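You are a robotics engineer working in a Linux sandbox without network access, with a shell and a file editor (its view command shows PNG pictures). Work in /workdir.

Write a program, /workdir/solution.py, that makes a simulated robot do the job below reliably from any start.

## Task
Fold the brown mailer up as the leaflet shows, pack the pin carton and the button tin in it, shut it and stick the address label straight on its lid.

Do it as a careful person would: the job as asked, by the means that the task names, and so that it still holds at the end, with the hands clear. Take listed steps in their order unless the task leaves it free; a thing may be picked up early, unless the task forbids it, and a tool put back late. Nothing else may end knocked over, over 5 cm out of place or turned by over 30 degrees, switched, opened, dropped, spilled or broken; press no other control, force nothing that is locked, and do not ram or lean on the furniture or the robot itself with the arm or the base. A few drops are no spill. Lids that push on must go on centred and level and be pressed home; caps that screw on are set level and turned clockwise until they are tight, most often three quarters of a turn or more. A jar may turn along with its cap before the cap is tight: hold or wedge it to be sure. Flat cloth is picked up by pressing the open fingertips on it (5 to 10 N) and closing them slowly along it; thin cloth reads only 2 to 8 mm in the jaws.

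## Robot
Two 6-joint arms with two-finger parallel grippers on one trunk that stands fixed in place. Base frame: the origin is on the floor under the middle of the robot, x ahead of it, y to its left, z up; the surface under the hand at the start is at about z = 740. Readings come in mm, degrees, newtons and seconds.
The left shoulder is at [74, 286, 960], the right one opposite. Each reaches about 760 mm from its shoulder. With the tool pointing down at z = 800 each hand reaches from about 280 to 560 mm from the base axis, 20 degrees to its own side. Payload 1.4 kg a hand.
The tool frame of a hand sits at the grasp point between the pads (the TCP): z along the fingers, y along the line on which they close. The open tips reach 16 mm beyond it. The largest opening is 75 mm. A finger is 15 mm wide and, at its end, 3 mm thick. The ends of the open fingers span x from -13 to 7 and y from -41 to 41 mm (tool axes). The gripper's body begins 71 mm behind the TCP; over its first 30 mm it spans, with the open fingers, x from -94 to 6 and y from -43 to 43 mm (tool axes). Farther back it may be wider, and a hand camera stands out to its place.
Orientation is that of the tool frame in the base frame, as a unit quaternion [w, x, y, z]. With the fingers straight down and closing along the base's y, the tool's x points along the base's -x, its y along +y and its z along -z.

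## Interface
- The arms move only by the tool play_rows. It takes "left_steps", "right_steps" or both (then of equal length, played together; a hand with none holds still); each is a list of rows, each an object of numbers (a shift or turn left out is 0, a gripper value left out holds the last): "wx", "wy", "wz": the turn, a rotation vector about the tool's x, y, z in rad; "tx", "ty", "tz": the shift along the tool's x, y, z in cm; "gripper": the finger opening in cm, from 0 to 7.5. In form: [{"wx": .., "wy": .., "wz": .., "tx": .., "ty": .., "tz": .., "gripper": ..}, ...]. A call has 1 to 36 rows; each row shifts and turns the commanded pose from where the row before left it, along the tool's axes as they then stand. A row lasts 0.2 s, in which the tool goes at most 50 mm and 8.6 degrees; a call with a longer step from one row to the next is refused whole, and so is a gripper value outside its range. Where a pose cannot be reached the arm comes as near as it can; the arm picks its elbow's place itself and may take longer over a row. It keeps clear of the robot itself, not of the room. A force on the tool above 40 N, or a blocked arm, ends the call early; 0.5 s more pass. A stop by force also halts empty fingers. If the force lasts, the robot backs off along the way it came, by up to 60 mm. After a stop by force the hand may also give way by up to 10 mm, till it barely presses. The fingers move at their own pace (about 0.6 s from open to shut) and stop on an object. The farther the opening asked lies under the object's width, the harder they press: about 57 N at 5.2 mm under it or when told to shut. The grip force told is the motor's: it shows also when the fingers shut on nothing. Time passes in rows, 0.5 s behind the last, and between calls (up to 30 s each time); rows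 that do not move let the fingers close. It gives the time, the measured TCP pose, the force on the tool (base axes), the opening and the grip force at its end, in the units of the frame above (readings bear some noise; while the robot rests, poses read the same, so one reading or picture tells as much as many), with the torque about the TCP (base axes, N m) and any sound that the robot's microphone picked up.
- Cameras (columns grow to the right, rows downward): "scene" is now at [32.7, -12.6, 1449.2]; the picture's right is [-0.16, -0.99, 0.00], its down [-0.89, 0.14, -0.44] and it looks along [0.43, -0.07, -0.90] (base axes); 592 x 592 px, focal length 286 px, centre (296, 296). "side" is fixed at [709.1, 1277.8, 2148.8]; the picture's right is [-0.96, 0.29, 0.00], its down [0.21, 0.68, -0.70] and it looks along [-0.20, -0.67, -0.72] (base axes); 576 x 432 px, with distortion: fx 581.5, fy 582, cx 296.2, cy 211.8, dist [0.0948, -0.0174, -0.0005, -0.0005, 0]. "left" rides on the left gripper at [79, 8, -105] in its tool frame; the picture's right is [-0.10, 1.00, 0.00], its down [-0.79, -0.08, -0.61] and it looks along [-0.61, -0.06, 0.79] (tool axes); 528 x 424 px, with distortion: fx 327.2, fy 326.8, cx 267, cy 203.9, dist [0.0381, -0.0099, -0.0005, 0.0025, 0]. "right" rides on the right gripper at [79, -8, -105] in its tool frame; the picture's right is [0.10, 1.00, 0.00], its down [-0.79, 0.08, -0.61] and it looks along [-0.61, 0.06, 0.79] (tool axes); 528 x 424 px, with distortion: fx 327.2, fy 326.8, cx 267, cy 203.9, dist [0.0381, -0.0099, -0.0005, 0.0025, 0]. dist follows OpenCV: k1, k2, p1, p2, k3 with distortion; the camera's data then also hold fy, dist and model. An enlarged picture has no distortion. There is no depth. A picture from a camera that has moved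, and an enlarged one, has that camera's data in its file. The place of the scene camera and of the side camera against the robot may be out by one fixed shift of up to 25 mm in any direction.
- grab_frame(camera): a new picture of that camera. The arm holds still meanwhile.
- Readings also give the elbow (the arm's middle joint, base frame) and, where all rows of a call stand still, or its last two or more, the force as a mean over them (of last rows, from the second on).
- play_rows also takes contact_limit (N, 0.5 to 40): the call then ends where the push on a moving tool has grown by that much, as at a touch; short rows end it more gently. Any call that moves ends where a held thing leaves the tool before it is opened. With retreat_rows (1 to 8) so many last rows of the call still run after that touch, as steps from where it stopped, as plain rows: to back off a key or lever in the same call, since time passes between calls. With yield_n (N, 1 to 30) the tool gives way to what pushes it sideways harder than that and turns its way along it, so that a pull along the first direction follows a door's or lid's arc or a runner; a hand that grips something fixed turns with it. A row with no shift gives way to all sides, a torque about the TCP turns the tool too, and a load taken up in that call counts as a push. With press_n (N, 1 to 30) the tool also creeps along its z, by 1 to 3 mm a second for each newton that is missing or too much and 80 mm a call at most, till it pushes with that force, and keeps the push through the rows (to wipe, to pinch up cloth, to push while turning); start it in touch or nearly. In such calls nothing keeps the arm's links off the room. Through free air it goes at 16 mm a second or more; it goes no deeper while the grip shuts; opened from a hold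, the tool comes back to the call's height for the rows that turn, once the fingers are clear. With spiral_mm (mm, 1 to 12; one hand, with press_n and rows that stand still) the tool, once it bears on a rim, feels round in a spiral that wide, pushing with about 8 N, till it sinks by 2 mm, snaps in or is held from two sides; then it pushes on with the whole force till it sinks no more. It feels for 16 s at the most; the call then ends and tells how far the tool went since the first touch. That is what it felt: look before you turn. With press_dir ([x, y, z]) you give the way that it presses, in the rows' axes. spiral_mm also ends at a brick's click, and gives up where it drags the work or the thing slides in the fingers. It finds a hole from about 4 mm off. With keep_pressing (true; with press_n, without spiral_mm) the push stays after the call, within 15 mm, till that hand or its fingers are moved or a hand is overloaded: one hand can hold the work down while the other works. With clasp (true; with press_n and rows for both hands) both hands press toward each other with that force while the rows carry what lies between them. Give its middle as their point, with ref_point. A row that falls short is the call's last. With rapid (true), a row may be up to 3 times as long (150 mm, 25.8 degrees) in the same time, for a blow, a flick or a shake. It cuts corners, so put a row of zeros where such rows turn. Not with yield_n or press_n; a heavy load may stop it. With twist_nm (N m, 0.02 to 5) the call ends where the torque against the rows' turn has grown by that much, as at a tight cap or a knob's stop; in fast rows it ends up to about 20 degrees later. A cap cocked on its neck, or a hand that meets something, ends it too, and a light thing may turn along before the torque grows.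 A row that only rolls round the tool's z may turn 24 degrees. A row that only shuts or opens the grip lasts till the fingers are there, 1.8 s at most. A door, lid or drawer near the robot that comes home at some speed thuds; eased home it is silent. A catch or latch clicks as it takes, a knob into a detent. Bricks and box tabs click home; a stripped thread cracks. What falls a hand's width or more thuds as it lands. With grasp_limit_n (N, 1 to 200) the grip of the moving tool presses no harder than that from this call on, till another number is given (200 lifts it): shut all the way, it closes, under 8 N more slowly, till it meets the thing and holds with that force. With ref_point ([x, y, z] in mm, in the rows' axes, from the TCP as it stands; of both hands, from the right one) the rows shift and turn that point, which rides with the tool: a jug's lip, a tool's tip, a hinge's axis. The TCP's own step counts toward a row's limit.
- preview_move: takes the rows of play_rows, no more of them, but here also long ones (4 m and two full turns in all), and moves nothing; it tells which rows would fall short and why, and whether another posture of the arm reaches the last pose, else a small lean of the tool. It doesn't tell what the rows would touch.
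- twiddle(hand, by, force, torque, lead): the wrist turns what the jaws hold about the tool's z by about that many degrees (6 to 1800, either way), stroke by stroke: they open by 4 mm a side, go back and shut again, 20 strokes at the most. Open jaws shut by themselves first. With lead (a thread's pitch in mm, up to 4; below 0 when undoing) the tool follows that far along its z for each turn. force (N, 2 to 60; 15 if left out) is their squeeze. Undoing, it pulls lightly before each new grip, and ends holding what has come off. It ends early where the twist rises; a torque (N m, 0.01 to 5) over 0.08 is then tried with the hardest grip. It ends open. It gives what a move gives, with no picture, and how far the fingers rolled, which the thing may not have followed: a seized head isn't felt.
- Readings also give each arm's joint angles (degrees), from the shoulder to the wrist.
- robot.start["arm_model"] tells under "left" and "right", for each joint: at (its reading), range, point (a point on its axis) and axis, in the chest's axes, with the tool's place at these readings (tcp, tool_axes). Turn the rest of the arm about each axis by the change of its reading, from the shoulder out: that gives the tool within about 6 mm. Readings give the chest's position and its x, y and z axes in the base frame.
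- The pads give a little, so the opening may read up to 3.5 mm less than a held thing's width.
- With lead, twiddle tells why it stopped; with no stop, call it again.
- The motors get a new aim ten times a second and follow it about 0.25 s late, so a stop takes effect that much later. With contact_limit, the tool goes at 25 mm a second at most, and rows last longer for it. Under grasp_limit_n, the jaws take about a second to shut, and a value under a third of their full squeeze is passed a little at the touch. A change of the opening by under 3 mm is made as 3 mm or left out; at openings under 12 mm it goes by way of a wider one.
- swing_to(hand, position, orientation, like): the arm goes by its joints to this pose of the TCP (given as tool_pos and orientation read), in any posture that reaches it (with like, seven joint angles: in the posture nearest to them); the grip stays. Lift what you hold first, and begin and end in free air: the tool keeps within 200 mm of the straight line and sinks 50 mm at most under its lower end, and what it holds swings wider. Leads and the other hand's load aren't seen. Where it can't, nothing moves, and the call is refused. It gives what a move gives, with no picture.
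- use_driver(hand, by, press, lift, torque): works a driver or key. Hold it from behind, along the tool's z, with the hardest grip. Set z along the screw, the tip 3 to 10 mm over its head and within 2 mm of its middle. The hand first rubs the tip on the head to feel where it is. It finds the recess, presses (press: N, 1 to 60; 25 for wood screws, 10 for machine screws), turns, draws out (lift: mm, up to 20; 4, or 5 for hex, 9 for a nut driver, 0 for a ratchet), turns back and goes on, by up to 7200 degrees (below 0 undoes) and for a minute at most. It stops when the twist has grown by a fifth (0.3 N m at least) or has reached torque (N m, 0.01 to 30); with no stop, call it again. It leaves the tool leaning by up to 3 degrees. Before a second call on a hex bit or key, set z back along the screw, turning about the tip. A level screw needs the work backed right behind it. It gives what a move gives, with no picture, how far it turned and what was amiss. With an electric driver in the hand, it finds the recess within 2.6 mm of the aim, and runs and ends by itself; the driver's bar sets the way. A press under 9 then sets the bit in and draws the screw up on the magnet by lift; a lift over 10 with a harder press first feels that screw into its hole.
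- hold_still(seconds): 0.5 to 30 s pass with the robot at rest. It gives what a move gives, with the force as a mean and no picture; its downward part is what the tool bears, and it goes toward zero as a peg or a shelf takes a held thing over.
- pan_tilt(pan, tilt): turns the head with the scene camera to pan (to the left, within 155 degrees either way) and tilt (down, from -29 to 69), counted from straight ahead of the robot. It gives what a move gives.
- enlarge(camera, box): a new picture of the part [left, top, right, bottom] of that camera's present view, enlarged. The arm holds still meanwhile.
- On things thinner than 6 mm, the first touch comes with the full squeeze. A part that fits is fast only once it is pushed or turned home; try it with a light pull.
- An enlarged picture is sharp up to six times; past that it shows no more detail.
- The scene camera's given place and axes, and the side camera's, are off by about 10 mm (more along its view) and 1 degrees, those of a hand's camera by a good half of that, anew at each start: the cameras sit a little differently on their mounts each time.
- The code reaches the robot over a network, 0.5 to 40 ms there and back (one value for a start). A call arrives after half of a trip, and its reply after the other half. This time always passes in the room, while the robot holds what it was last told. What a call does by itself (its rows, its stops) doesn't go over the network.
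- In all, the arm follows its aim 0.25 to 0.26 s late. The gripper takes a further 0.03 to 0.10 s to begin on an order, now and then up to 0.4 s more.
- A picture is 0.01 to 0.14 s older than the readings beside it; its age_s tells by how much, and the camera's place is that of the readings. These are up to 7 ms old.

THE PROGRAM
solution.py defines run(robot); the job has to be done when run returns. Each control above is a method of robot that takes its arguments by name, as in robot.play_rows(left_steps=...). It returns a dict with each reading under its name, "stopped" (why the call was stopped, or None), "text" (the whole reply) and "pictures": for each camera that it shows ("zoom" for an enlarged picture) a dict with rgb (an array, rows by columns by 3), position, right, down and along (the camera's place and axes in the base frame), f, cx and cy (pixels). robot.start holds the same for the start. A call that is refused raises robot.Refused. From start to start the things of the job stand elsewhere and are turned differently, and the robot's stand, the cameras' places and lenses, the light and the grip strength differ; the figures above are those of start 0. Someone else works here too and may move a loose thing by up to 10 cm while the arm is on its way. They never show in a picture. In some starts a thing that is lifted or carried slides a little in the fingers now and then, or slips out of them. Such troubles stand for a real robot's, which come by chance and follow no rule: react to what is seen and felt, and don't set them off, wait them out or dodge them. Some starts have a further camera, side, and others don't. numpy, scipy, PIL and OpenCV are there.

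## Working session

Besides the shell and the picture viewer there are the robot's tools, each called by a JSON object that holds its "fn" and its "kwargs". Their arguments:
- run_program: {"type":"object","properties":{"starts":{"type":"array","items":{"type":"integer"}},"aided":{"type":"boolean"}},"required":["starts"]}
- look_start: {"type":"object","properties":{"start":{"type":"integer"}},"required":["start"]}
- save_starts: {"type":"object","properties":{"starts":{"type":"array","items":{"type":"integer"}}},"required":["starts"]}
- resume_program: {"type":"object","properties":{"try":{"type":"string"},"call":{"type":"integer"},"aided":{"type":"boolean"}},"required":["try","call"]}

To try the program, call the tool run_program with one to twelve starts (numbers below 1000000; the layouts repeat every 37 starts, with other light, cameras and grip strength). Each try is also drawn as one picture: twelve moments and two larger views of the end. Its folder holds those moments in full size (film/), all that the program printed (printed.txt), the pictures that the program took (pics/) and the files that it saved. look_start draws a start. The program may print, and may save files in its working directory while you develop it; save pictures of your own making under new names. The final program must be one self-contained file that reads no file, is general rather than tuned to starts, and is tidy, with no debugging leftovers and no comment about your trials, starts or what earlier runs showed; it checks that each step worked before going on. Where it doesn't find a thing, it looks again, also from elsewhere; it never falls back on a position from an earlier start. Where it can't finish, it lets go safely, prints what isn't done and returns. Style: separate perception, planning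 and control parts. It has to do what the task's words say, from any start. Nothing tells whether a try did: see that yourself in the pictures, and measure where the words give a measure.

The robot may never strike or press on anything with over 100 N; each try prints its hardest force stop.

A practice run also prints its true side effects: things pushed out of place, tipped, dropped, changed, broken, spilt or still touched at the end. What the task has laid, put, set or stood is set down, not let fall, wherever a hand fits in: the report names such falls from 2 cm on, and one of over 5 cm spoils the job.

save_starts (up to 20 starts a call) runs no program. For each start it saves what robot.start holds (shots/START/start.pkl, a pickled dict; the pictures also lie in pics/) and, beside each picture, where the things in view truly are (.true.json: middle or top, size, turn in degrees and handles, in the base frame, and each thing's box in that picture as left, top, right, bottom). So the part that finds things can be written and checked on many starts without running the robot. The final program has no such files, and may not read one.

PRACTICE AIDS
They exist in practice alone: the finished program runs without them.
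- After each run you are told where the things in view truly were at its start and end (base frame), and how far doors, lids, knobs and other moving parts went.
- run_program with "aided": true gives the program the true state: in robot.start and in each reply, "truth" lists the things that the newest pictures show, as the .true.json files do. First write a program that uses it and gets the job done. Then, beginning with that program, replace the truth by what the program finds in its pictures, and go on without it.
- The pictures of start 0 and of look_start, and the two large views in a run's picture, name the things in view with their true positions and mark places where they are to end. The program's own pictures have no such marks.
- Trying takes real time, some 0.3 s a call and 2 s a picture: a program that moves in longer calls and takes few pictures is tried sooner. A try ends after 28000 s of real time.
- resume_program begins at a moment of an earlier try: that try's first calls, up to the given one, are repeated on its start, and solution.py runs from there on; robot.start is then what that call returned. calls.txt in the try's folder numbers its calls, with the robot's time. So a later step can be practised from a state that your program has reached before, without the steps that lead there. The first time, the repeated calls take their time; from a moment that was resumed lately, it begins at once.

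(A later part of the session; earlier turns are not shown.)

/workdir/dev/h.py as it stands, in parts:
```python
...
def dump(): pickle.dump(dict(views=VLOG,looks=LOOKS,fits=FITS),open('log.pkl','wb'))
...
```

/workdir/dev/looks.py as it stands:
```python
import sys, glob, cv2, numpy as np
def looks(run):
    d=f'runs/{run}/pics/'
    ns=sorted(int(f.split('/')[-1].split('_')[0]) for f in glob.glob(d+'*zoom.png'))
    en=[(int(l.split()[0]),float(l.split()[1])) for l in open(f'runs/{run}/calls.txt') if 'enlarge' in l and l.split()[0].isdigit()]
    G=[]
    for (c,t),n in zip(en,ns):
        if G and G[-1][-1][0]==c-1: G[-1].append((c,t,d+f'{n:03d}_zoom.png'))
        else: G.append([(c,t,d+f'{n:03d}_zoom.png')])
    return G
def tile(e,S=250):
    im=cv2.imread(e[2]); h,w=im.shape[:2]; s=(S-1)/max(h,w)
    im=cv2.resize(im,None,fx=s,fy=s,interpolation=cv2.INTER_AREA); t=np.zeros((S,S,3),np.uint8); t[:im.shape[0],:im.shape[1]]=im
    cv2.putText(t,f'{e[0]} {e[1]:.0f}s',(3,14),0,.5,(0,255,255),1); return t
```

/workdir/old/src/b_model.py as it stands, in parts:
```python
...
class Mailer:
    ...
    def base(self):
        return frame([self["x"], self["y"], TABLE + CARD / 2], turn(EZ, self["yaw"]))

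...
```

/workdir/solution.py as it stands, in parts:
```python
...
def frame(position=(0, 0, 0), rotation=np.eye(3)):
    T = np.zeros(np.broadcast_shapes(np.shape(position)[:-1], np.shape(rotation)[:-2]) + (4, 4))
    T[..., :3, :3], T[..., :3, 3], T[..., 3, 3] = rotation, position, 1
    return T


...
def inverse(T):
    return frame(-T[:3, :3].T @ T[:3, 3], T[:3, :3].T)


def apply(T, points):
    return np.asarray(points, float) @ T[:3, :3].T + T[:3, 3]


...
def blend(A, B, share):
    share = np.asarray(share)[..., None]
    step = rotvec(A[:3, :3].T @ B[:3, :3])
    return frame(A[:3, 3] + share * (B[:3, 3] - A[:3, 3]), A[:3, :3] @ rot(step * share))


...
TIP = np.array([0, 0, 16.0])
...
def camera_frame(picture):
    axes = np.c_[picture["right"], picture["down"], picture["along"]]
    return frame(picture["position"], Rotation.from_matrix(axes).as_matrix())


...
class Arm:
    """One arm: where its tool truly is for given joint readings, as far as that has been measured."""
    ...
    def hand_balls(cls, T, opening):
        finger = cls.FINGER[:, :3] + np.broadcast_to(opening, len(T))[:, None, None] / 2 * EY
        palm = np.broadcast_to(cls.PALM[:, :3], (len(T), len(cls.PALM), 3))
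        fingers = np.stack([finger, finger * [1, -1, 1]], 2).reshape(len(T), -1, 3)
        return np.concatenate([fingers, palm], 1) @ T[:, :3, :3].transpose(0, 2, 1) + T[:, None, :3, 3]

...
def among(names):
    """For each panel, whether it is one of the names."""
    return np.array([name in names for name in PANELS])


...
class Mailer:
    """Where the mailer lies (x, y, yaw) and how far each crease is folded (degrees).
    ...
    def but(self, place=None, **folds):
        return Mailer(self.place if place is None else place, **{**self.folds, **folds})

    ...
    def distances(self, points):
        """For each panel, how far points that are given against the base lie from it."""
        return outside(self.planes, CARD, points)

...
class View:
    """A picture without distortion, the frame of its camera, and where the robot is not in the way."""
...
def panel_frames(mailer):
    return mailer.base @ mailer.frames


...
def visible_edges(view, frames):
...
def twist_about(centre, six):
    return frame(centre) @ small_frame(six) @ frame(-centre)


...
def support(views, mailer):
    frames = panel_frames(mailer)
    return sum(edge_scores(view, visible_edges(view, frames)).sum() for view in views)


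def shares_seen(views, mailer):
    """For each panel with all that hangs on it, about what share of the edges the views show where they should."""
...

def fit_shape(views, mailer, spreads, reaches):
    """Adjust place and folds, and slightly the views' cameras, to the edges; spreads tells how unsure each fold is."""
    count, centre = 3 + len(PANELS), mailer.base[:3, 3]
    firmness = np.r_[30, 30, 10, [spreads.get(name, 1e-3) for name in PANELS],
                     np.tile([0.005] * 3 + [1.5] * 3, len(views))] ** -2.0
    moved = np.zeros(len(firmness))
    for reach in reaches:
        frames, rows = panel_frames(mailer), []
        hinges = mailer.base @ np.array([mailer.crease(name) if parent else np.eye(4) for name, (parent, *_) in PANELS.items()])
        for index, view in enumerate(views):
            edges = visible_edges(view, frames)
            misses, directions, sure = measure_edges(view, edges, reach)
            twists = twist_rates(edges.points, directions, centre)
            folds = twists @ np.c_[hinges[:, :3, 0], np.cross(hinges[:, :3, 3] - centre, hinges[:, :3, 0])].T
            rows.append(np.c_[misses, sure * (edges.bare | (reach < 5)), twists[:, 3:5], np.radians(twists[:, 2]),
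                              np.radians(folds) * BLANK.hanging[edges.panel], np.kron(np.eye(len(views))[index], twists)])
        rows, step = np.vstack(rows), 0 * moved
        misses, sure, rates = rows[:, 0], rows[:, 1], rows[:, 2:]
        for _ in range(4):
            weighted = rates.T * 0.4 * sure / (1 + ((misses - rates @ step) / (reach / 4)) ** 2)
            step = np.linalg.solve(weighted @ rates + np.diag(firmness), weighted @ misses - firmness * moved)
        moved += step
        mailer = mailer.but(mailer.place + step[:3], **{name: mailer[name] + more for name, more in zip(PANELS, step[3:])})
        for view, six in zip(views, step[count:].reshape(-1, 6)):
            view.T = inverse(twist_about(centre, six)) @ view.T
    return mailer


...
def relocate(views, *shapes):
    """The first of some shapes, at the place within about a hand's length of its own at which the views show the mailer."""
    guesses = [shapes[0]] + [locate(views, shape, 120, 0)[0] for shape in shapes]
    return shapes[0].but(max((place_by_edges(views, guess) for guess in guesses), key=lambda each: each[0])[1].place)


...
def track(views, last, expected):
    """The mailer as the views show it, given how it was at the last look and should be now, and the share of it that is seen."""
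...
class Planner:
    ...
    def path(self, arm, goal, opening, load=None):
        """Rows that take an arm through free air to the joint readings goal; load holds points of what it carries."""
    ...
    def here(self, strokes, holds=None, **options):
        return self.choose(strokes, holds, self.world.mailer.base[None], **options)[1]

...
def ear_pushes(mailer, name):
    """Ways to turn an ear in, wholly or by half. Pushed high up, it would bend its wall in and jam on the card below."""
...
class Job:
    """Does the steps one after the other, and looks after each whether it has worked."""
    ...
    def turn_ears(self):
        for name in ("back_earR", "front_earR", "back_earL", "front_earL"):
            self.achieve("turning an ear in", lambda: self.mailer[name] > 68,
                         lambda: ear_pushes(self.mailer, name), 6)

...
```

```bash
cd /workdir && grep -n "class Arm" -A120 src/a_geom.py | head -170; cat dev/h.py | head -120
```

```text
244:class Arm:
245-    """One arm: where its tool truly is for given joint readings, as far as that has been measured."""
246-
247-    PLAY = np.radians([0.09, 0.07, 0.02, 0.03, 0.08, 0.08])
248-    FLEX = np.radians([0, 0.081, -0.022, 0.313, 0.176, 0])
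249-    WRIST_PLAY = np.radians([0, 0, 0, 0.15, 0, 0])
250-    GAIN = np.radians([0.12, -0.28, 0.07, 0.1, -0.21, 0.03])
251-    GIVE = np.radians([0.19, 0.2, 0.16, 5, 5, 6.4]) / 1000  # how far each joint yields to a torque of 1 N mm
252-    MIDDLE = np.radians([40, 35, 75, 60, 90, 0])
253-    LEAN = about(1000 * EZ, EY, -0.8)
254-    WEIGHTS = np.triu(np.ones((6, 5)), -1) * np.array([1.47, 0.98, 0.47, 0.4, 0.7]) * 9.81e-3
255-
256-    # Balls (x, y, z, radius) in the tool frame that stand for one shut finger and for the rest of the hand.
257-    FINGER = np.array([(x, radius, z, radius) for z, radius, back, count in
258-                       ((14, 2, -6, 2), (4, 3, -14, 3), (-7, 4, -23, 3), (-20, 6.5, -33, 3), (-36, 10, -45, 3),
259-                        (-56, 14, -58, 3)) for x in np.linspace(back, 7 - radius, count)])
260-    PALM = np.array([(x, y, -80, 11) for x in (-85, -58, -30, -3) for y in (-34, 0, 34)]
261-                    + [(-44, 0, -125, 36), (15, 0, -122, 12), (45, 0, -118, 12), (84, 0, -112, 25)], float)
262-    RADII = np.r_[FINGER[:, 3].repeat(2), PALM[:, 3], 36, 42, 50, 45, 50, 50, 50, 50, 50, 45]
263-    TIPS, FINGERS, BEHIND_FINGERS, HAND, BEHIND_HAND, UPPER, WHOLE = np.s_[:4, :34, 34:, :50, 50:, 56:, :]
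264-    FEW = [0, 34, 36, 43, 45, 49, 51, 52]
265-    PARTS = np.s_[0:34:2, 1:34:2, 34:47, 47:50, 50:52, 52:57, 56:]  # fingers, palm, camera, wrist, forearm, upper arm
266-
267-    def __init__(self, start, hand):
268-        self.hand = hand
269-        self.side = 1 if hand == "left" else -1
270-        self.shoulder = SHOULDER * [1, -self.side, 1]
271-        self.offsets, self.mount_error, self.shift = np.zeros(6), np.zeros(6), np.zeros(3)
272-        self.mount = inverse(tool_frame(start, hand)) @ camera_frame(start["pictures"][hand])
273-        self.q = joint_angles(tool_frame(start, hand), self.side)[0]
274-        self.aim = self.q.copy()
275-        self.way = np.zeros(6)
276-        self.opening = start[hand + "_gripper_width"]
277-
278-    def strain(self, q):
279-        """How far the joints lie from their readings through the gears' error and the arm's weight."""
280-        T, points, axes = linkage(q, self.side)
281-        hand = (T @ [-40, 0, -90, 1])[..., None, :3]
282-        centres = np.concatenate([(points[..., 1:4, :] + points[..., 2:5, :]) / 2, points[..., 5:, :], hand], -2)
283-        levers = self.WEIGHTS @ centres - self.WEIGHTS.sum(1)[:, None] * points
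284-        load = levers[..., 0] * axes[..., 1] - levers[..., 1] * axes[..., 0]
285-        return self.FLEX * load + self.WRIST_PLAY * np.tanh(load / 0.05) + self.GAIN * (q - self.MIDDLE)
286-
287-    def pose_at(self, q, way=0):
288-        true = q + self.strain(q) - self.PLAY * way + self.offsets
289-        return frame(self.shift) @ self.LEAN @ linkage(true, self.side)[0]
290-
291-    def camera_at(self, q, way=0):
292-        return self.pose_at(q, way) @ self.mount @ small_frame(self.mount_error)
293-
294-    @property
295-    def pose(self):
296-        return self.pose_at(self.q, self.way)
297-
298-    @property
299-    def aimed(self):
300-        return self.pose_at(self.aim)
301-
302-    @property
303-    def standing(self):
304-        return self.balls(self.aim, self.opening)[0]
305-
306-    def reach(self, goals, exact=True):
307-        """Joint readings at which the tool is truly at the goals, and the degrees left to the arm's limits."""
308-        q = joint_angles(inverse(frame(self.shift) @ self.LEAN) @ goals, self.side)[0]
309-        straight = q[..., 2] - CRANK - 0.3
310-        q = q - self.offsets
311-        if exact:
312-            q = q - self.strain(q)
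313-        return q, np.degrees(np.minimum(np.minimum(q - LOW, HIGH - q).min(-1), straight))
314-
315-    def levers(self, q, foot):
316-        """How a point of the tool moves with each joint."""
317-        T, points, axes = linkage(q, self.side)
318-        return np.cross(axes, (T @ np.r_[foot, 1])[..., None, :3] - points)
319-
320-    def softness(self, q, pulls):
321-        """How many mm the fingertips yield upward to a newton while they are drawn over the table."""
322-        levers = self.levers(q, TIP)
323-        return np.einsum("njk,nk,nj,j->n", levers, EZ - TABLE_FRICTION * pulls, levers[..., 2], self.GIVE)
324-
325-    @classmethod
326-    def hand_balls(cls, T, opening):
327-        finger = cls.FINGER[:, :3] + np.broadcast_to(opening, len(T))[:, None, None] / 2 * EY
328-        palm = np.broadcast_to(cls.PALM[:, :3], (len(T), len(cls.PALM), 3))
329-        fingers = np.stack([finger, finger * [1, -1, 1]], 2).reshape(len(T), -1, 3)
330-        return np.concatenate([fingers, palm], 1) @ T[:, :3, :3].transpose(0, 2, 1) + T[:, None, :3, 3]
331-
332-    def balls(self, q, opening):
333-        """Centres of the balls of RADII for rows of joint readings."""
334-        T, points, axes = linkage(np.atleast_2d(q) + self.offsets, self.side)
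335-        shoulder, elbow, cuff, outward = points[:, 1], points[:, 2], points[:, 3], self.side * axes[:, 4]
336-        wrist, motor = points[:, 4] - 39.5 * outward, points[:, 4] + 26 * outward
337-        links = [wrist, motor] + [cuff + (elbow - cuff) * i / 4 for i in range(5)]
338-        links += [elbow + (shoulder - elbow) * i / 3 for i in (1, 2, 3)]
339-        balls = np.concatenate([self.hand_balls(T, opening), np.stack(links, 1)], 1)
340-        return apply(frame(self.shift) @ self.LEAN, balls)

# ---- dev harness
import pickle,time,re,base64,zlib,io
np.set_printoptions(suppress=True,linewidth=200,precision=1,legacy="1.25")
NM={'front wall':'front','back wall':'back','lid':'lid','tuck flap':'tuck'}
for a,b in (('left','L'),('right','R')):
    NM.update({a+' outer wall':'outer'+b,a+' wall top':'top'+b,a+' inner wall':'inner'+b,a+' back ear':'back_ear'+b,a+' front ear':'front_ear'+b,a+' lid wing':'wing'+b})
def sh(f): return ' '.join(f"{k.replace('front_ear','fe').replace('back_ear','be').replace('outer','o').replace('inner','i').replace('top','t').replace('wing','w')}={v:.0f}" for k,v in f.items() if abs(v)>1.5)
T0=time.time(); CAP=5400
class Spy:
    def __init__(s,r): s.r=r; s.start=r.start; s.n=0; s.zooms=0; s.tr={}; s.ang={}; s.note(r.start); s.ims=[]; s.cams={}; s.t=0
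    def note(s,r):
        s.seen={}; s.t=r.get('time_s',getattr(s,'t',0))
        for t in r.get('truth',[]):
            s.tr[t['name']]=t
            if t['name'][13:] in NM: s.seen[NM[t['name'][13:]]]=t['now']
        s.ang.update(s.seen)
    def __getattr__(s,k):
        def f(**kw):
            if time.time()-T0>CAP: raise TimeoutError('cap')
            s.n+=1; s.zooms+=k=="enlarge"; r=getattr(s.r,k)(**kw); s.note(r)
            if k=='play_rows':
                ex=[l for l in r['text'].split('\n') if l and not re.match(r'(left_|right_|time_s|chest|head|left joints|right joints|truth|stops so far)',l)]
                if ex: say('   !',s.n,str(ex)[:130])
            return r
        return f
    def mailer(s):
        b=s.tr['brown mailer']; return Mailer([*b['centre'][:2],b['yaw']],**s.ang)
    def pic(s,tag,cams=('scene','side'),c=None,rad=200):
        c=apply(JOBS[0].mailer.base,[0,20,50]) if c is None else c
        for cam in cams:
            if cam in HANDS: im=s.grab_frame(camera=cam)['pictures'][cam]['rgb']
            else:
                if cam not in s.cams:
                    try: s.cams[cam]=s.grab_frame(camera=cam)['pictures'][cam]
                    except Exception: s.cams[cam]=None
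                p=s.cams[cam]
                if p is None: continue
                d=c-p['position'];z=d@p['along'];u=d@p['right']/z*p['f']+p['cx'];v=d@p['down']/z*p['f']+p['cy'];w=rad/z*p['f']
                im=s.enlarge(camera=cam,box=[int(u-w),int(v-w*.75),int(u+w),int(v+w*.75)])['pictures']['zoom']['rgb']
            im=cv2.cvtColor(im,cv2.COLOR_RGB2BGR);h=im.shape[0];k=min(h,int(im.shape[1]*.75));im=cv2.resize(im[(h-k)//2:(h+k)//2],(400,300),interpolation=cv2.INTER_AREA)
            cv2.putText(im,tag,(3,14),0,.5,(0,255,255),1);s.ims.append(im)
    def done(s):
        if s.ims:
            n=min(4,len(s.ims))
            ims=s.ims+[0*s.ims[0]]*(-len(s.ims)%n);cv2.imwrite('m.png',np.vstack([np.hstack(ims[i:i+n]) for i in range(0,len(ims),n)]))
class P_(pickle.Pickler):
    def persistent_id(s,o):
        if isinstance(o,Spy): return 'spy'
        if isinstance(o,type) and globals().get(o.__name__) is o and o.__module__==__name__: return o.__name__
class U_(pickle.Unpickler):
    def persistent_load(s,k): return s.spy if k=='spy' else globals()[k]
SUM=[]; QLOG=[]
QUIET=False
def say(*a): QUIET or print(*a); print(*a,file=TR,flush=True); SUM.append(' '.join(map(str,a)))
STATE=None; VERBOSE=False; PICS=None
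def stepwise(mo,spy):
    f=Motion.follow
    def follow(self,arm,steps,base,**kw):
        if not VERBOSE or len(steps)>30: return f(self,arm,steps,base,**kw)
        for st in steps:
            old=dict(spy.ang); ok=f(self,arm,[st],base,**kw); r=self.reply; m=spy.mailer(); iB=inverse(m.base)
            print(f"    {spy.n} {arm.hand[0]} tip={apply(iB@arm.pose,TIP).round()} e={(iB[:3,:3]@(apply(arm.pose,TIP)-apply(arm.aimed,TIP))).round()} F={(iB[:3,:3]@r[arm.hand+'_ft_force']).round()} w={arm.opening:.0f}/{r[arm.hand+'_finger_force']:.0f} B={apply(inverse(base),m.base[:3,3])[:2].round()},{wrap(m.place[2]-bearing(base[:3,0])):.0f},{spy.tr['brown mailer']['tilt']}",sh({k:v for k,v in spy.seen.items() if abs(v-old.get(k,0))>1}))
            if PICS and len(steps)>3: spy.pic(str(spy.n),PICS,rad=150)
            if not ok: return False
        return True
    Motion.follow=follow
_rd=Motion.read; TR=open('trace.txt','w'); OLD={}
def _read(s,r):
    before=[a.q.copy() for a in s.arms]; op=[a.opening for a in s.arms]; _rd(s,r); spy=SPY[0]; j=JOBS[0]
    if j.mailer is None or j.world.label is None: return
    m=tm() if spy.tr else j.mailer; iB=inverse(m.base); o=f'{spy.n} t={spy.t:.0f}'
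    for a,q,w in zip(s.arms,before,op):
        if abs(a.q-q).max()>.004 or abs(a.opening-w)>1:
            o+=f" {a.hand[0]} tip={apply(iB@a.pose,TIP).round()} e={(iB[:3,:3]@(apply(a.pose,TIP)-apply(a.aimed,TIP))).round()} F={(iB[:3,:3]@r[a.hand+'_ft_force']).round()} w={a.opening:.0f}"
    if spy.tr: o+=f" B={m.place.round()},{spy.tr['brown mailer']['tilt']} "+' '.join(sh({k:99}).replace('99',f'{v:.0f}') for k,v in spy.seen.items() if abs(v-OLD.get(k,0))>1.5); OLD.update({k:v for k,v in spy.seen.items() if abs(v-OLD.get(k,0))>1.5})
    lb=spy.tr.get('address label')
    if lb and OLD.get('lb',lb['centre']+[lb['yaw']])!=lb['centre']+[lb['yaw']]: T=iB@true('address label'); o+=f" LB={T[:3,3].round()},{bearing(T[:3,0]):.0f},{lb['tilt']}"
    if lb: OLD['lb']=lb['centre']+[lb['yaw']]
    print(re.sub(r'\.(?=[ \]])','',re.sub(' +',' ',o)).replace('[ ','['),r['stopped'] or '',file=TR,flush=True)
Motion.read=_read
VLOG=[]; LOOKS=[]; SPY=[]; JOBS=[]
_vi=View.__init__
def _vinit(s,picture,T,balls=(),balance=None):
    s.k=len(VLOG); cv2.imwrite(f'v{s.k}.jpg',picture['rgb'][...,::-1],[cv2.IMWRITE_JPEG_QUALITY,96,cv2.IMWRITE_JPEG_SAMPLING_FACTOR,cv2.IMWRITE_JPEG_SAMPLING_FACTOR_444])
    VLOG.append(dict(k=s.k,n=SPY[0].n,p={k:v for k,v in picture.items() if k!='rgb'},T=T,balls=balls,balance=balance)); _vi(s,picture,T,balls,balance)
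View.__init__=_vinit
def dump(): pickle.dump(dict(views=VLOG,looks=LOOKS,fits=FITS),open('log.pkl','wb'))
def save(s):
    spy=SPY[0]; b=io.BytesIO(); r=s.motion.reply; s.motion.reply={k:v for k,v in r.items() if k!='pictures'}
    P_(b).dump((s.__dict__,spy.n,spy.tr,spy.ang)); open(f'ck{spy.n}.txt','w').write('STATE='+repr(base64.b64encode(zlib.compress(b.getvalue())))+'\n')
_sl=Job.slide
def _slide(s,r): say('  slide to',r[-1].round()); _sl(s,r)
Job.slide=_slide
_pf=Hands.perform
def perform(s,plan,*a,**k):
    T=plan.stroke.poses[0]; print(file=TR,end='\n',*(f"  do {plan.arm.hand[0]} z={T[:3,2].round(1)} at={T[:3,3].round()} n={len(plan.stroke.steps)}",'hold '+str(plan.hold.poses[2][:3,3].round()) if plan.hold else ''))
    return _pf(s,plan,*a,**k)
Hands.perform=perform
TRUST=True
def hook(j):
    spy=SPY[0]; look=Lookout.look; cal=Lookout.calibrate; fi=Lookout.find_item; fl=Lookout.find_label
    def true(n):
        t=spy.tr[n]; return j.D@level_frame([*t['centre'][:2],t['yaw']],t['centre'][2])
    def tm():
        T=true('brown mailer'); m=spy.mailer().but([*T[:2,3],bearing(T[:3,0])]); tl=spy.tr['brown mailer']['tilt']
        if tl>3 and m['back']<60: m=m.but(rear=tl); m=m.but(m.place-np.r_[m.base[:2,:2]@m.folded('base')[:2,3],0])
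        return m
    j_=dict(last=None)
    def calibrate_(s):
        cal(s)
        if spy.tr: j.D=j.mailer.base@inverse(spy.mailer().base); say('cal',j.mailer.place,spy.mailer().place,round(spy.t))
        save(j)
    def look_(s,*a,**k):
        n0=len(VLOG); pred=j.mailer; del QLOG[:]
        if not TRUST: globals()['track']=lambda views,l,m:(m,1)
        look(s,*a,**k); est=j.mailer; t=tm() if spy.tr else est; last=getattr(j,'last',pred)
        LOOKS.append(dict(views=list(range(n0,len(VLOG))),n=spy.n,things={k:(v.T,v.outline,v.thickness) for k,v in j.world.things.items()},tilt=spy.tr['brown mailer']['tilt'] if spy.tr else 0,**{k:(m.place,m.folds) for k,m in dict(pred=pred,est=est,true=t,last=last).items()}))
        if not TRUST: j.world.mailer=t
        j.last=j.mailer
```

```bash
cd /workdir && python3 - <<'E'
import cv2, numpy as np, json
def load(f):
    return cv2.imread(f+'.png'), json.load(open(f+'.json'))
def warp(im,j,ref,s):
    k=ref['f']/j['f']*s
    M=np.array([[k,0,s*ref['cx']-k*j['cx']],[0,k,s*ref['cy']-k*j['cy']]])
    return cv2.warpAffine(im,M,(750,750),flags=cv2.INTER_CUBIC)
a,ja=load('runs/154_start195/pics/403_zoom'); b,jb=load('runs/155_start195/pics/420_zoom')
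s=750/b.shape[1]
A,B=warp(a,ja,jb,s),warp(b,jb,jb,s)
c,jc=load('runs/154_start195/pics/400_zoom'); d,jd=load('runs/155_start195/pics/418_zoom')
s=750/d.shape[1]
C,D=warp(c,jc,jd,s),warp(d,jd,jd,s)
cv2.imwrite('/tmp/m.png',np.vstack([np.hstack([B,cv2.addWeighted(A,.5,B,.5,0)]),np.hstack([D,cv2.addWeighted(C,.5,D,.5,0)])]))
E
```

```text
(no output)
```

View /tmp/m.png

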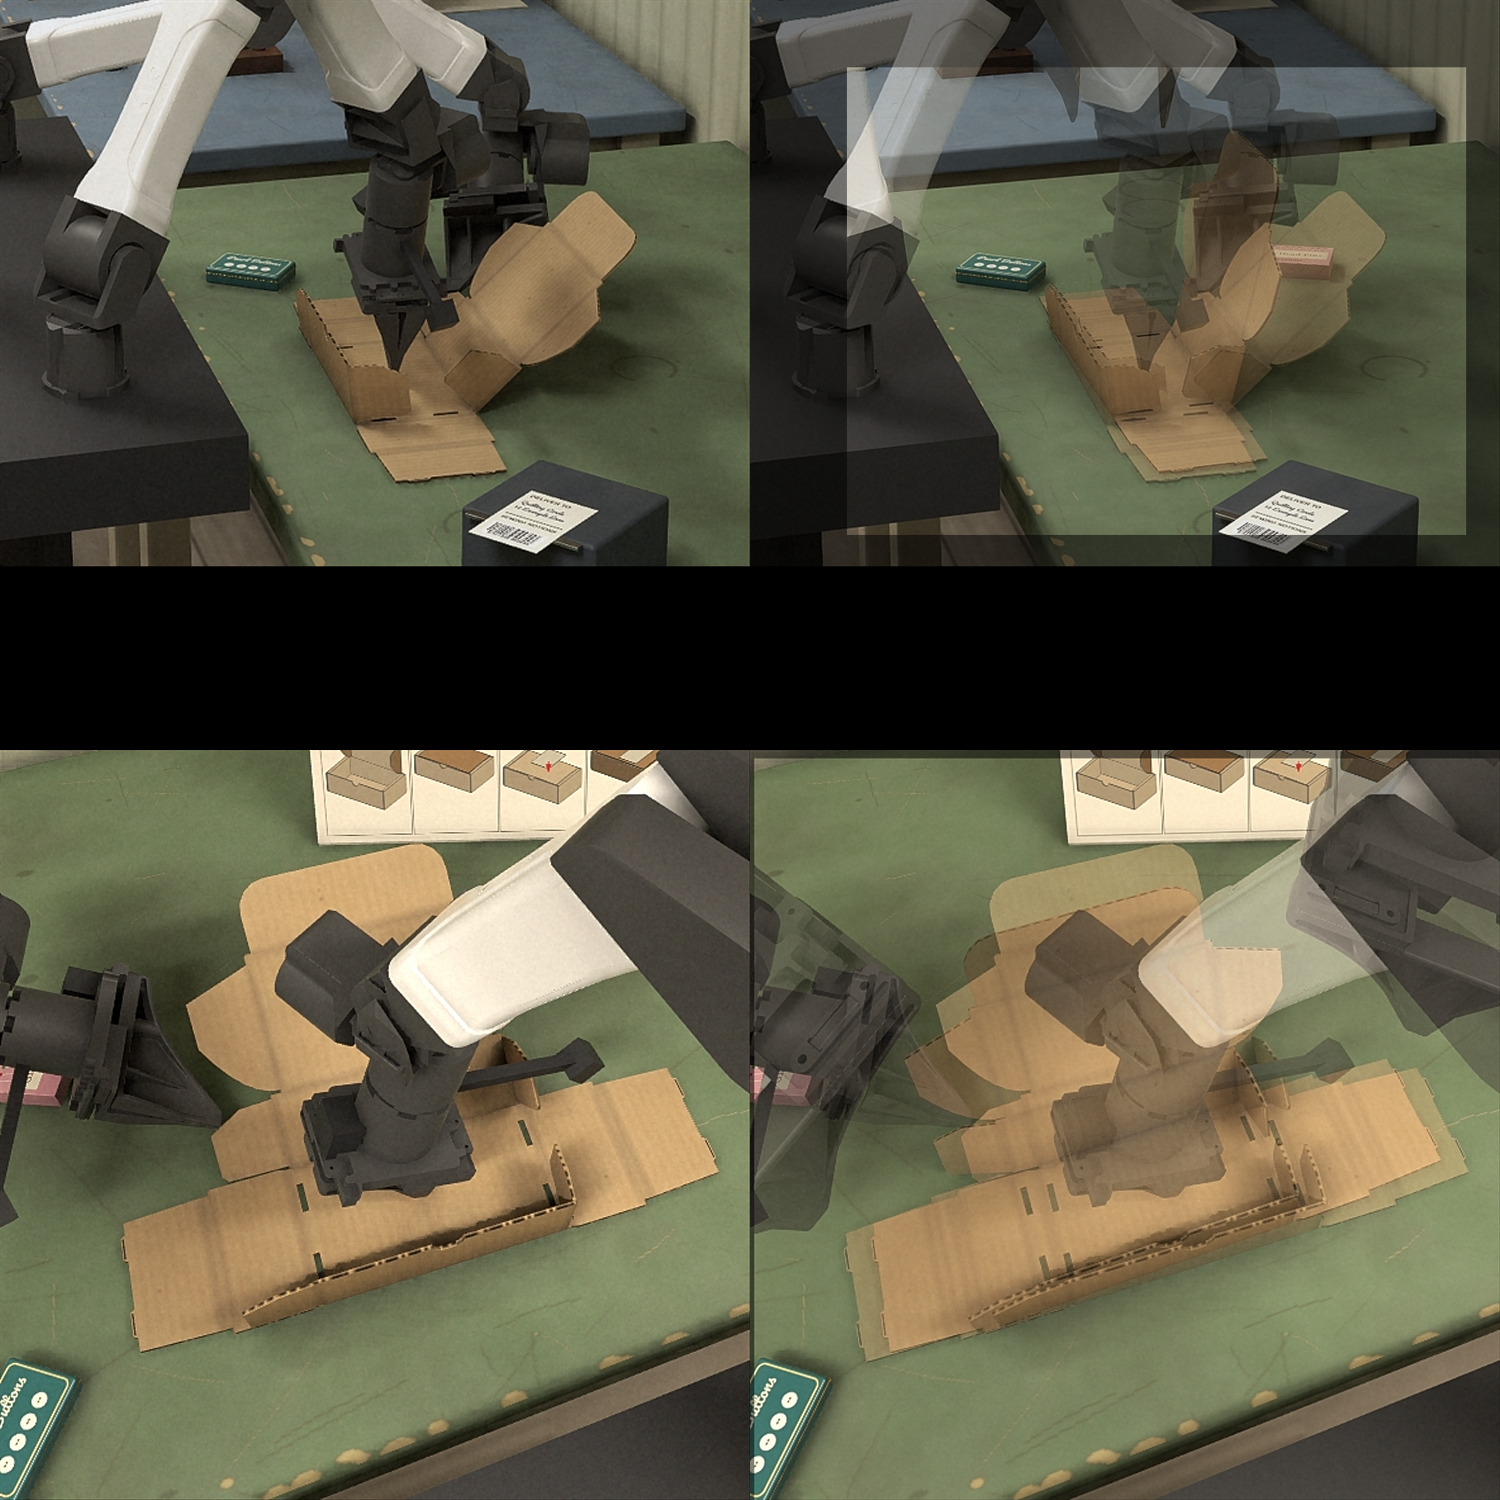

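```bash
cd /workdir && cat > /tmp/t195.py <<'E'
import sys, json; sys.path.insert(0,'dev'); sys.path.insert(0,'.')
from looks import *
import solution as S
from solution import *
import inspect
src=inspect.getsource(S.fit_shape).replace('def fit_shape','def fit_cam').replace('np.r_[30, 30, 10,','np.r_[1e-3,1e-3,1e-3,').replace('[0.005] * 3 + [1.5] * 3','[0.06] * 3 + [25] * 3')
exec(src,S.__dict__)
G=looks('154_start195')
def view(c):
    f=[e for g in G for e in g if e[0]==c][0][2]; p=json.load(open(f.replace('.png','.json')))
    p={k:np.array(v) if isinstance(v,list) else v for k,v in p.items()}; p['rgb']=cv2.imread(f)[...,::-1].copy()
    return p
m=Mailer([373,-80,-91],front=86,back=85,back_earR=76,front_earR=76)
ps=[view(c) for c in (351,352,353,354)]; Ts=[]
for p in ps:
    v=View(p,camera_frame(p),[],None)
    g=relocate([v],m); v.T=m.base@inverse(g.base)@v.T
    for r in ((14,10,8),(8,6,4),(4,3,2)): S.fit_cam([v],m,{},r)
    Ts.append(v.T); print(g.place.round(), shares_seen([v],m)['base'].round(2), shares_seen([v],m)['back_earL'].round(2))
def show(r): print(r.place.round(1),{k:round(float(a)) for k,a in r.folds.items() if abs(a)>1.5})
rng=np.random.default_rng(0)
for i in range(4):
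    vs=[View(p,frame(rng.normal(0,1.5*i,3))@T,[],None) for p,T in zip(ps,Ts)]
    r,s=track(vs,m.but(m.place+[30,80,0]),m.but(m.place+[5,5,1])); show(r); print(s)
    if i==0: r0,v0=r,vs
T=[]
for p,v in zip(ps,v0):
    im=p['rgb'][...,::-1].copy()
    for x,y in visible_edges(v,panel_frames(r0)).pixels: cv2.circle(im,(int(x),int(y)),1,(255,0,0),-1)
    k=600/max(im.shape[:2]); im=cv2.resize(im,None,fx=k,fy=k); t=np.zeros((601,601,3),np.uint8); t[:im.shape[0],:im.shape[1]]=im; T.append(t)
cv2.imwrite('/tmp/m.png',np.vstack([np.hstack(T[:2]),np.hstack(T[2:])]))
E
time python3 /tmp/t195.py
```

```text
[389. -80. -89.] 0.68 0.41
[357. -92. -89.] 0.64 0.22
[ 410. -164.  -89.] 0.59 0.33
[421. -52. -90.] 0.62 0.21
[373.3 -76.6 -91. ] {'front': 89, 'back': 74, 'back_earR': 79, 'front_earR': 79, 'wingR': 2, 'back_earL': -21, 'wingL': 25}
0.7067757376523391
[372.3 -80.3 -90.9] {'front': 90, 'back': 84, 'tuck': 2, 'back_earR': 85, 'front_earR': 81, 'back_earL': -23}
0.6866386285753305
[372.5 -76.9 -91.1] {'front': 89, 'back': 75, 'back_earR': 79, 'front_earR': 79, 'wingR': 2, 'back_earL': -21}
0.7080956178766802
[374.8 -76.7 -91.1] {'front': 86, 'back': 73, 'lid': 3, 'back_earR': 78, 'front_earR': 80, 'back_earL': -20, 'front_earL': -3, 'wingL': 6}
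0.6451979010711604
real	0m29.162s
user	0m29.848s
sys	0m0.325s
```

View /tmp/m.png

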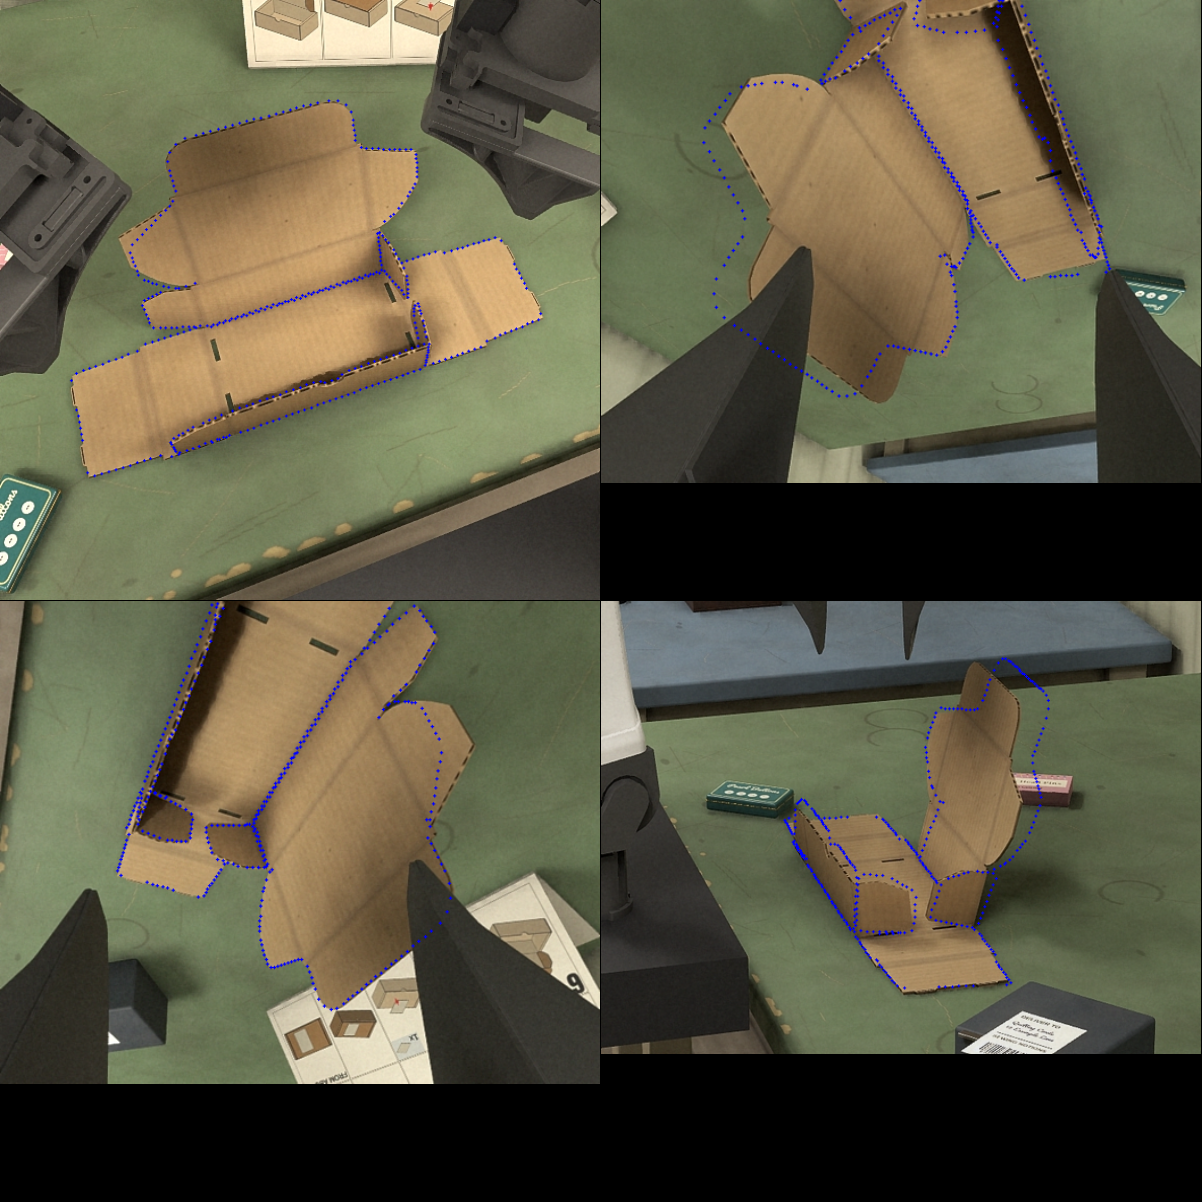

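```bash
cd /workdir && cat > /tmp/t195.py <<'E'
import sys, json, pickle; sys.path.insert(0,'dev'); sys.path.insert(0,'.')
from looks import *
import solution as S
from solution import *
import inspect
src=inspect.getsource(S.fit_shape).replace('def fit_shape','def fit_cam').replace('np.r_[30, 30, 10,','np.r_[1e-3,1e-3,1e-3,').replace('[0.005] * 3 + [1.5] * 3','[0.06] * 3 + [25] * 3')
exec(src,S.__dict__)
G=looks('154_start195')
def view(c):
    f=[e for g in G for e in g if e[0]==c][0][2]; p=json.load(open(f.replace('.png','.json')))
    p={k:np.array(v) if isinstance(v,list) else v for k,v in p.items()}; p['rgb']=cv2.imread(f)[...,::-1].copy()
    return p
def show(r): print(r.place.round(1),{k:round(float(a)) for k,a in r.folds.items() if abs(a)>1.5})
m=Mailer([373,-80,-91],front=86,back=85,back_earR=76,front_earR=76)
ps=[view(c) for c in (351,352,353,354)]; vs=[]
rng=np.random.default_rng(0)
for k,p in enumerate(ps):
    v=View(p,camera_frame(p),[],None)
    g=relocate([v],m); T0=m.base@inverse(g.base)@v.T; best=(-1e9,None)
    for i in range(7):
        v.T=twist_about(m.base[:3,3],np.r_[rng.normal(0,.03,3),rng.normal(0,5,3)]*(i>0))@T0
        for r in ((20,14,10,8),(8,6,4),(4,3,2)): S.fit_cam([v],m,{},r)
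        best=max(best,(support([v],m),v.T),key=lambda e:e[0])
    v.T=best[1]; vs.append(v); print(shares_seen([v],m)['base'].round(2), shares_seen([v],m)['back_earL'].round(2))
r0=m
for r in ((10,8,6),(8,6,4),(4,3,2),(3,2,2)): r0=S.fit_cam(vs,r0,{n:8 for n in ('front','back','lid','tuck','wingL','wingR','back_earL','back_earR','front_earL','front_earR')},r); show(r0)
Ts=[v.T for v in vs]; print(shares_seen(vs,r0)['base'])
pickle.dump((ps,Ts,r0.place,r0.folds),open('/tmp/l195.pkl','wb'))
for a in range(-35,16,5): print(a, round(support(vs,r0.but(back_earL=a))), [shares_seen(x,r0.but(back_earL=a))['back_earL'].round(2) for x in [vs]+[[v] for v in vs]])
T=[]
for p,v in zip(ps,vs):
    im=p['rgb'][...,::-1].copy(); k=740/max(im.shape[:2]); im=cv2.resize(im,None,fx=k,fy=k)
    for x,y in visible_edges(v,panel_frames(r0)).pixels[::2]*k: cv2.circle(im,(int(x),int(y)),1,(255,0,0),-1)
    t=np.zeros((741,741,3),np.uint8); t[:im.shape[0],:im.shape[1]]=im; T.append(t)
cv2.imwrite('/tmp/m.png',np.vstack([np.hstack(T[:2]),np.hstack(T[2:])]))
for i in range(3):
    vs=[View(p,frame(rng.normal(0,1.*i,3))@T,[],None) for p,T in zip(ps,Ts)]
    e=r0.but(back_earL=0)
    r,s=track(vs,e.but(m.place+[30,80,0]),e.but(m.place+[5,5,1])); show(r); print(s)
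E
time python3 /tmp/t195.py
```

```text
0.72 0.41
0.64 0.22
0.67 0.2
0.62 0.06
[373. -80. -91.] {'front': 86, 'back': 77, 'tuck': 2, 'back_earR': 78, 'front_earR': 76, 'back_earL': -21, 'front_earL': -2}
[373. -80. -91.] {'front': 87, 'back': 76, 'tuck': 2, 'back_earR': 78, 'front_earR': 78, 'back_earL': -21, 'front_earL': -2, 'wingL': 2}
[373. -80. -91.] {'front': 87, 'back': 76, 'tuck': 2, 'back_earR': 78, 'front_earR': 80, 'back_earL': -21, 'front_earL': -2, 'wingL': 2}
[373. -80. -91.] {'front': 87, 'back': 77, 'lid': -2, 'tuck': 2, 'back_earR': 78, 'front_earR': 81, 'back_earL': -21, 'front_earL': -2, 'wingL': 2}
0.8896325376981159
-35 430 [np.float64(0.35), np.float64(0.31), np.float64(0.0), np.float64(0.36), np.float64(0.0)]
-30 453 [np.float64(0.72), np.float64(0.73), np.float64(0.34), np.float64(0.73), np.float64(0.0)]
-25 466 [np.float64(0.92), np.float64(0.86), np.float64(0.79), np.float64(0.88), np.float64(0.1)]
-20 467 [np.float64(0.92), np.float64(0.87), np.float64(0.73), np.float64(0.91), np.float64(0.0)]
-15 454 [np.float64(0.7), np.float64(0.76), np.float64(0.48), np.float64(0.77), np.float64(0.28)]
-10 432 [np.float64(0.39), np.float64(0.48), np.float64(0.21), np.float64(0.52), np.float64(0.06)]
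-5 438 [np.float64(0.43), np.float64(0.46), np.float64(0.32), np.float64(0.49), np.float64(0.2)]
0 433 [np.float64(0.42), np.float64(0.47), np.float64(0.38), np.float64(0.42), np.float64(0.24)]
5 420 [np.float64(0.35), np.float64(0.37), np.float64(0.3), np.float64(0.36), np.float64(0.25)]
10 410 [np.float64(0.23), np.float64(0.25), np.float64(0.19), np.float64(0.22), np.float64(0.21)]
15 404 [np.float64(0.17), np.float64(0.16), np.float64(0.16), np.float64(0.15), np.float64(0.18)]
[373. -80. -91.] {'front': 87, 'back': 77, 'tuck': 2, 'back_earR': 78, 'front_earR': 85, 'back_earL': -21, 'front_earL': -2, 'wingL': 2}
0.8925925417618737
[372.8 -80.3 -90.9] {'front': 87, 'back': 76, 'tuck': 2, 'back_earR': 78, 'front_earR': 85, 'back_earL': -21, 'front_earL': -2, 'wingL': 2}
0.8922749501950309
[374.1 -80.4 -91. ] {'front': 87, 'back': 77, 'tuck': 2, 'back_earR': 78, 'front_earR': 85, 'back_earL': -21, 'front_earL': -2, 'wingL': 2}
0.8915052842680679
real	0m7.863s
user	0m8.792s
sys	0m0.172s
```

View /tmp/m.png

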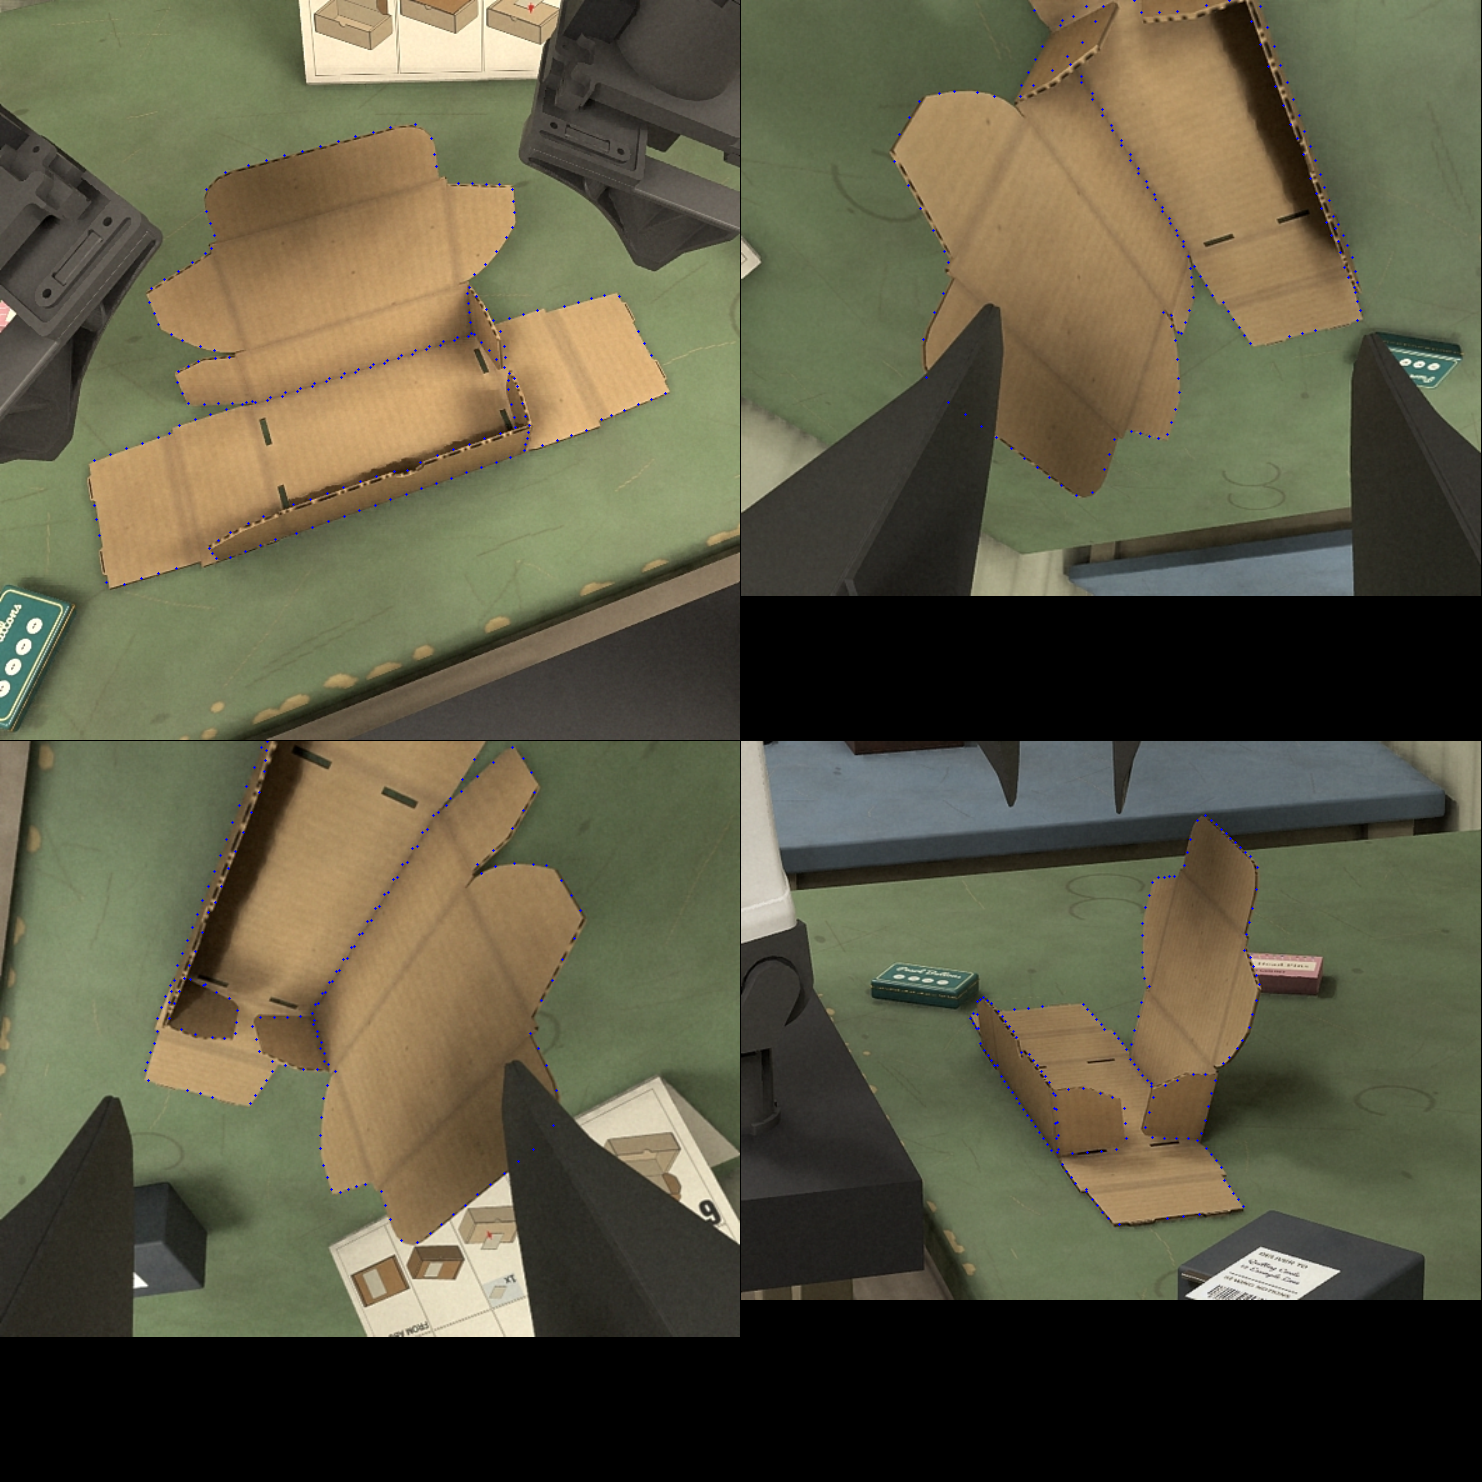

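```bash
cd /workdir && cat > /tmp/p195.py <<'E'
import sys, json, pickle,glob; sys.path.insert(0,'dev'); sys.path.insert(0,'.')
import solution as S
from solution import *
np.set_printoptions(suppress=True,linewidth=200,precision=2)
ps,Ts,place,folds=pickle.load(open('/tmp/l195.pkl','rb'))
class R: start=pickle.load(open(sorted(glob.glob('shots/*/start.pkl'))[0],'rb'))
j=Job(R)
def approach(s,m,name):
    P=blend(s.poses[0],s.poses[1],np.linspace(0,1,15)); b=Arm.hand_balls(P,0)
    return (m.distances(b)-Arm.RADII[:b.shape[1]])[among([name])].min()
for m in (Mailer(place,**folds),Mailer(place,**folds).but(back_earL=0),Mailer(place,**folds).but(back_earL=0,back=85)):
    j.world.mailer=m
    st,ho=ear_pushes(m,'back_earL'); a=np.array([approach(s,m,'back_earL') for s in st]); print(len(st),np.percentile(a,[0,10,25,50,75,100]))
    for whim in (0,3,3,6):
        j.planner.whim=whim
        p=j.planner.here(st,ho)
        if p: s=p.stroke; print(p.arm.hand,'z',s.poses[1][:3,2],'x',s.poses[1][:3,0],'tip0',apply(s.poses[0],TIP),'tip1',apply(s.poses[1],TIP),'room',approach(s,m,'back_earL').round(1),'hold',apply(p.hold.poses[2],TIP))
        else: print(None)
E
time python3 /tmp/p195.py
```

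```text
39 [-4.01  3.1  11.56 13.05 17.8  20.32]
None
None
None
None
52 [ 5.41 13.11 13.57 18.06 19.92 20.54]
left z [ 0.82  0.   -0.57] x [-0.1  -0.98 -0.14] tip0 [-155.57   85.66   64.96] tip1 [-126.9    85.66    9.89] room 13.6 hold [-5.26  0.    4.82]
left z [ 0.82  0.   -0.57] x [-0.1  -0.98 -0.14] tip0 [-155.57   85.66   64.96] tip1 [-126.9    85.66    9.89] room 13.6 hold [-5.26  0.    4.82]
left z [ 0.82  0.   -0.57] x [-0.1  -0.98 -0.14] tip0 [-155.57   85.66   64.96] tip1 [-126.9    85.66    9.89] room 13.6 hold [-5.26  0.    4.82]
left z [ 0.82  0.   -0.57] x [-0.1  -0.98 -0.14] tip0 [-155.57   85.66   64.96] tip1 [-126.9    85.66    9.89] room 13.6 hold [-5.26  0.    4.82]
58 [ 8.98 14.08 17.15 19.93 20.15 20.66]
left z [ 0.78  0.25 -0.57] x [-0.22 -0.75 -0.63] tip0 [-154.17   74.37   69.58] tip1 [-126.9    83.23   14.51] room 9.0 hold [-4.94  1.8   4.82]
left z [ 0.78  0.25 -0.57] x [-0.22 -0.75 -0.63] tip0 [-154.17   74.37   69.58] tip1 [-126.9    83.23   14.51] room 9.0 hold [-4.94  1.8   4.82]
left z [ 0.78  0.25 -0.57] x [-0.22 -0.75 -0.63] tip0 [-154.17   74.37   69.58] tip1 [-126.9    83.23   14.51] room 9.0 hold [-4.94  1.8   4.82]
left z [ 0.78  0.25 -0.57] x [-0.22 -0.75 -0.63] tip0 [-154.17   74.37   69.58] tip1 [-126.9    83.23   14.51] room 9.0 hold [-4.94  1.8   4.82]
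real	0m12.652s
user	0m13.880s
sys	0m0.057s
```

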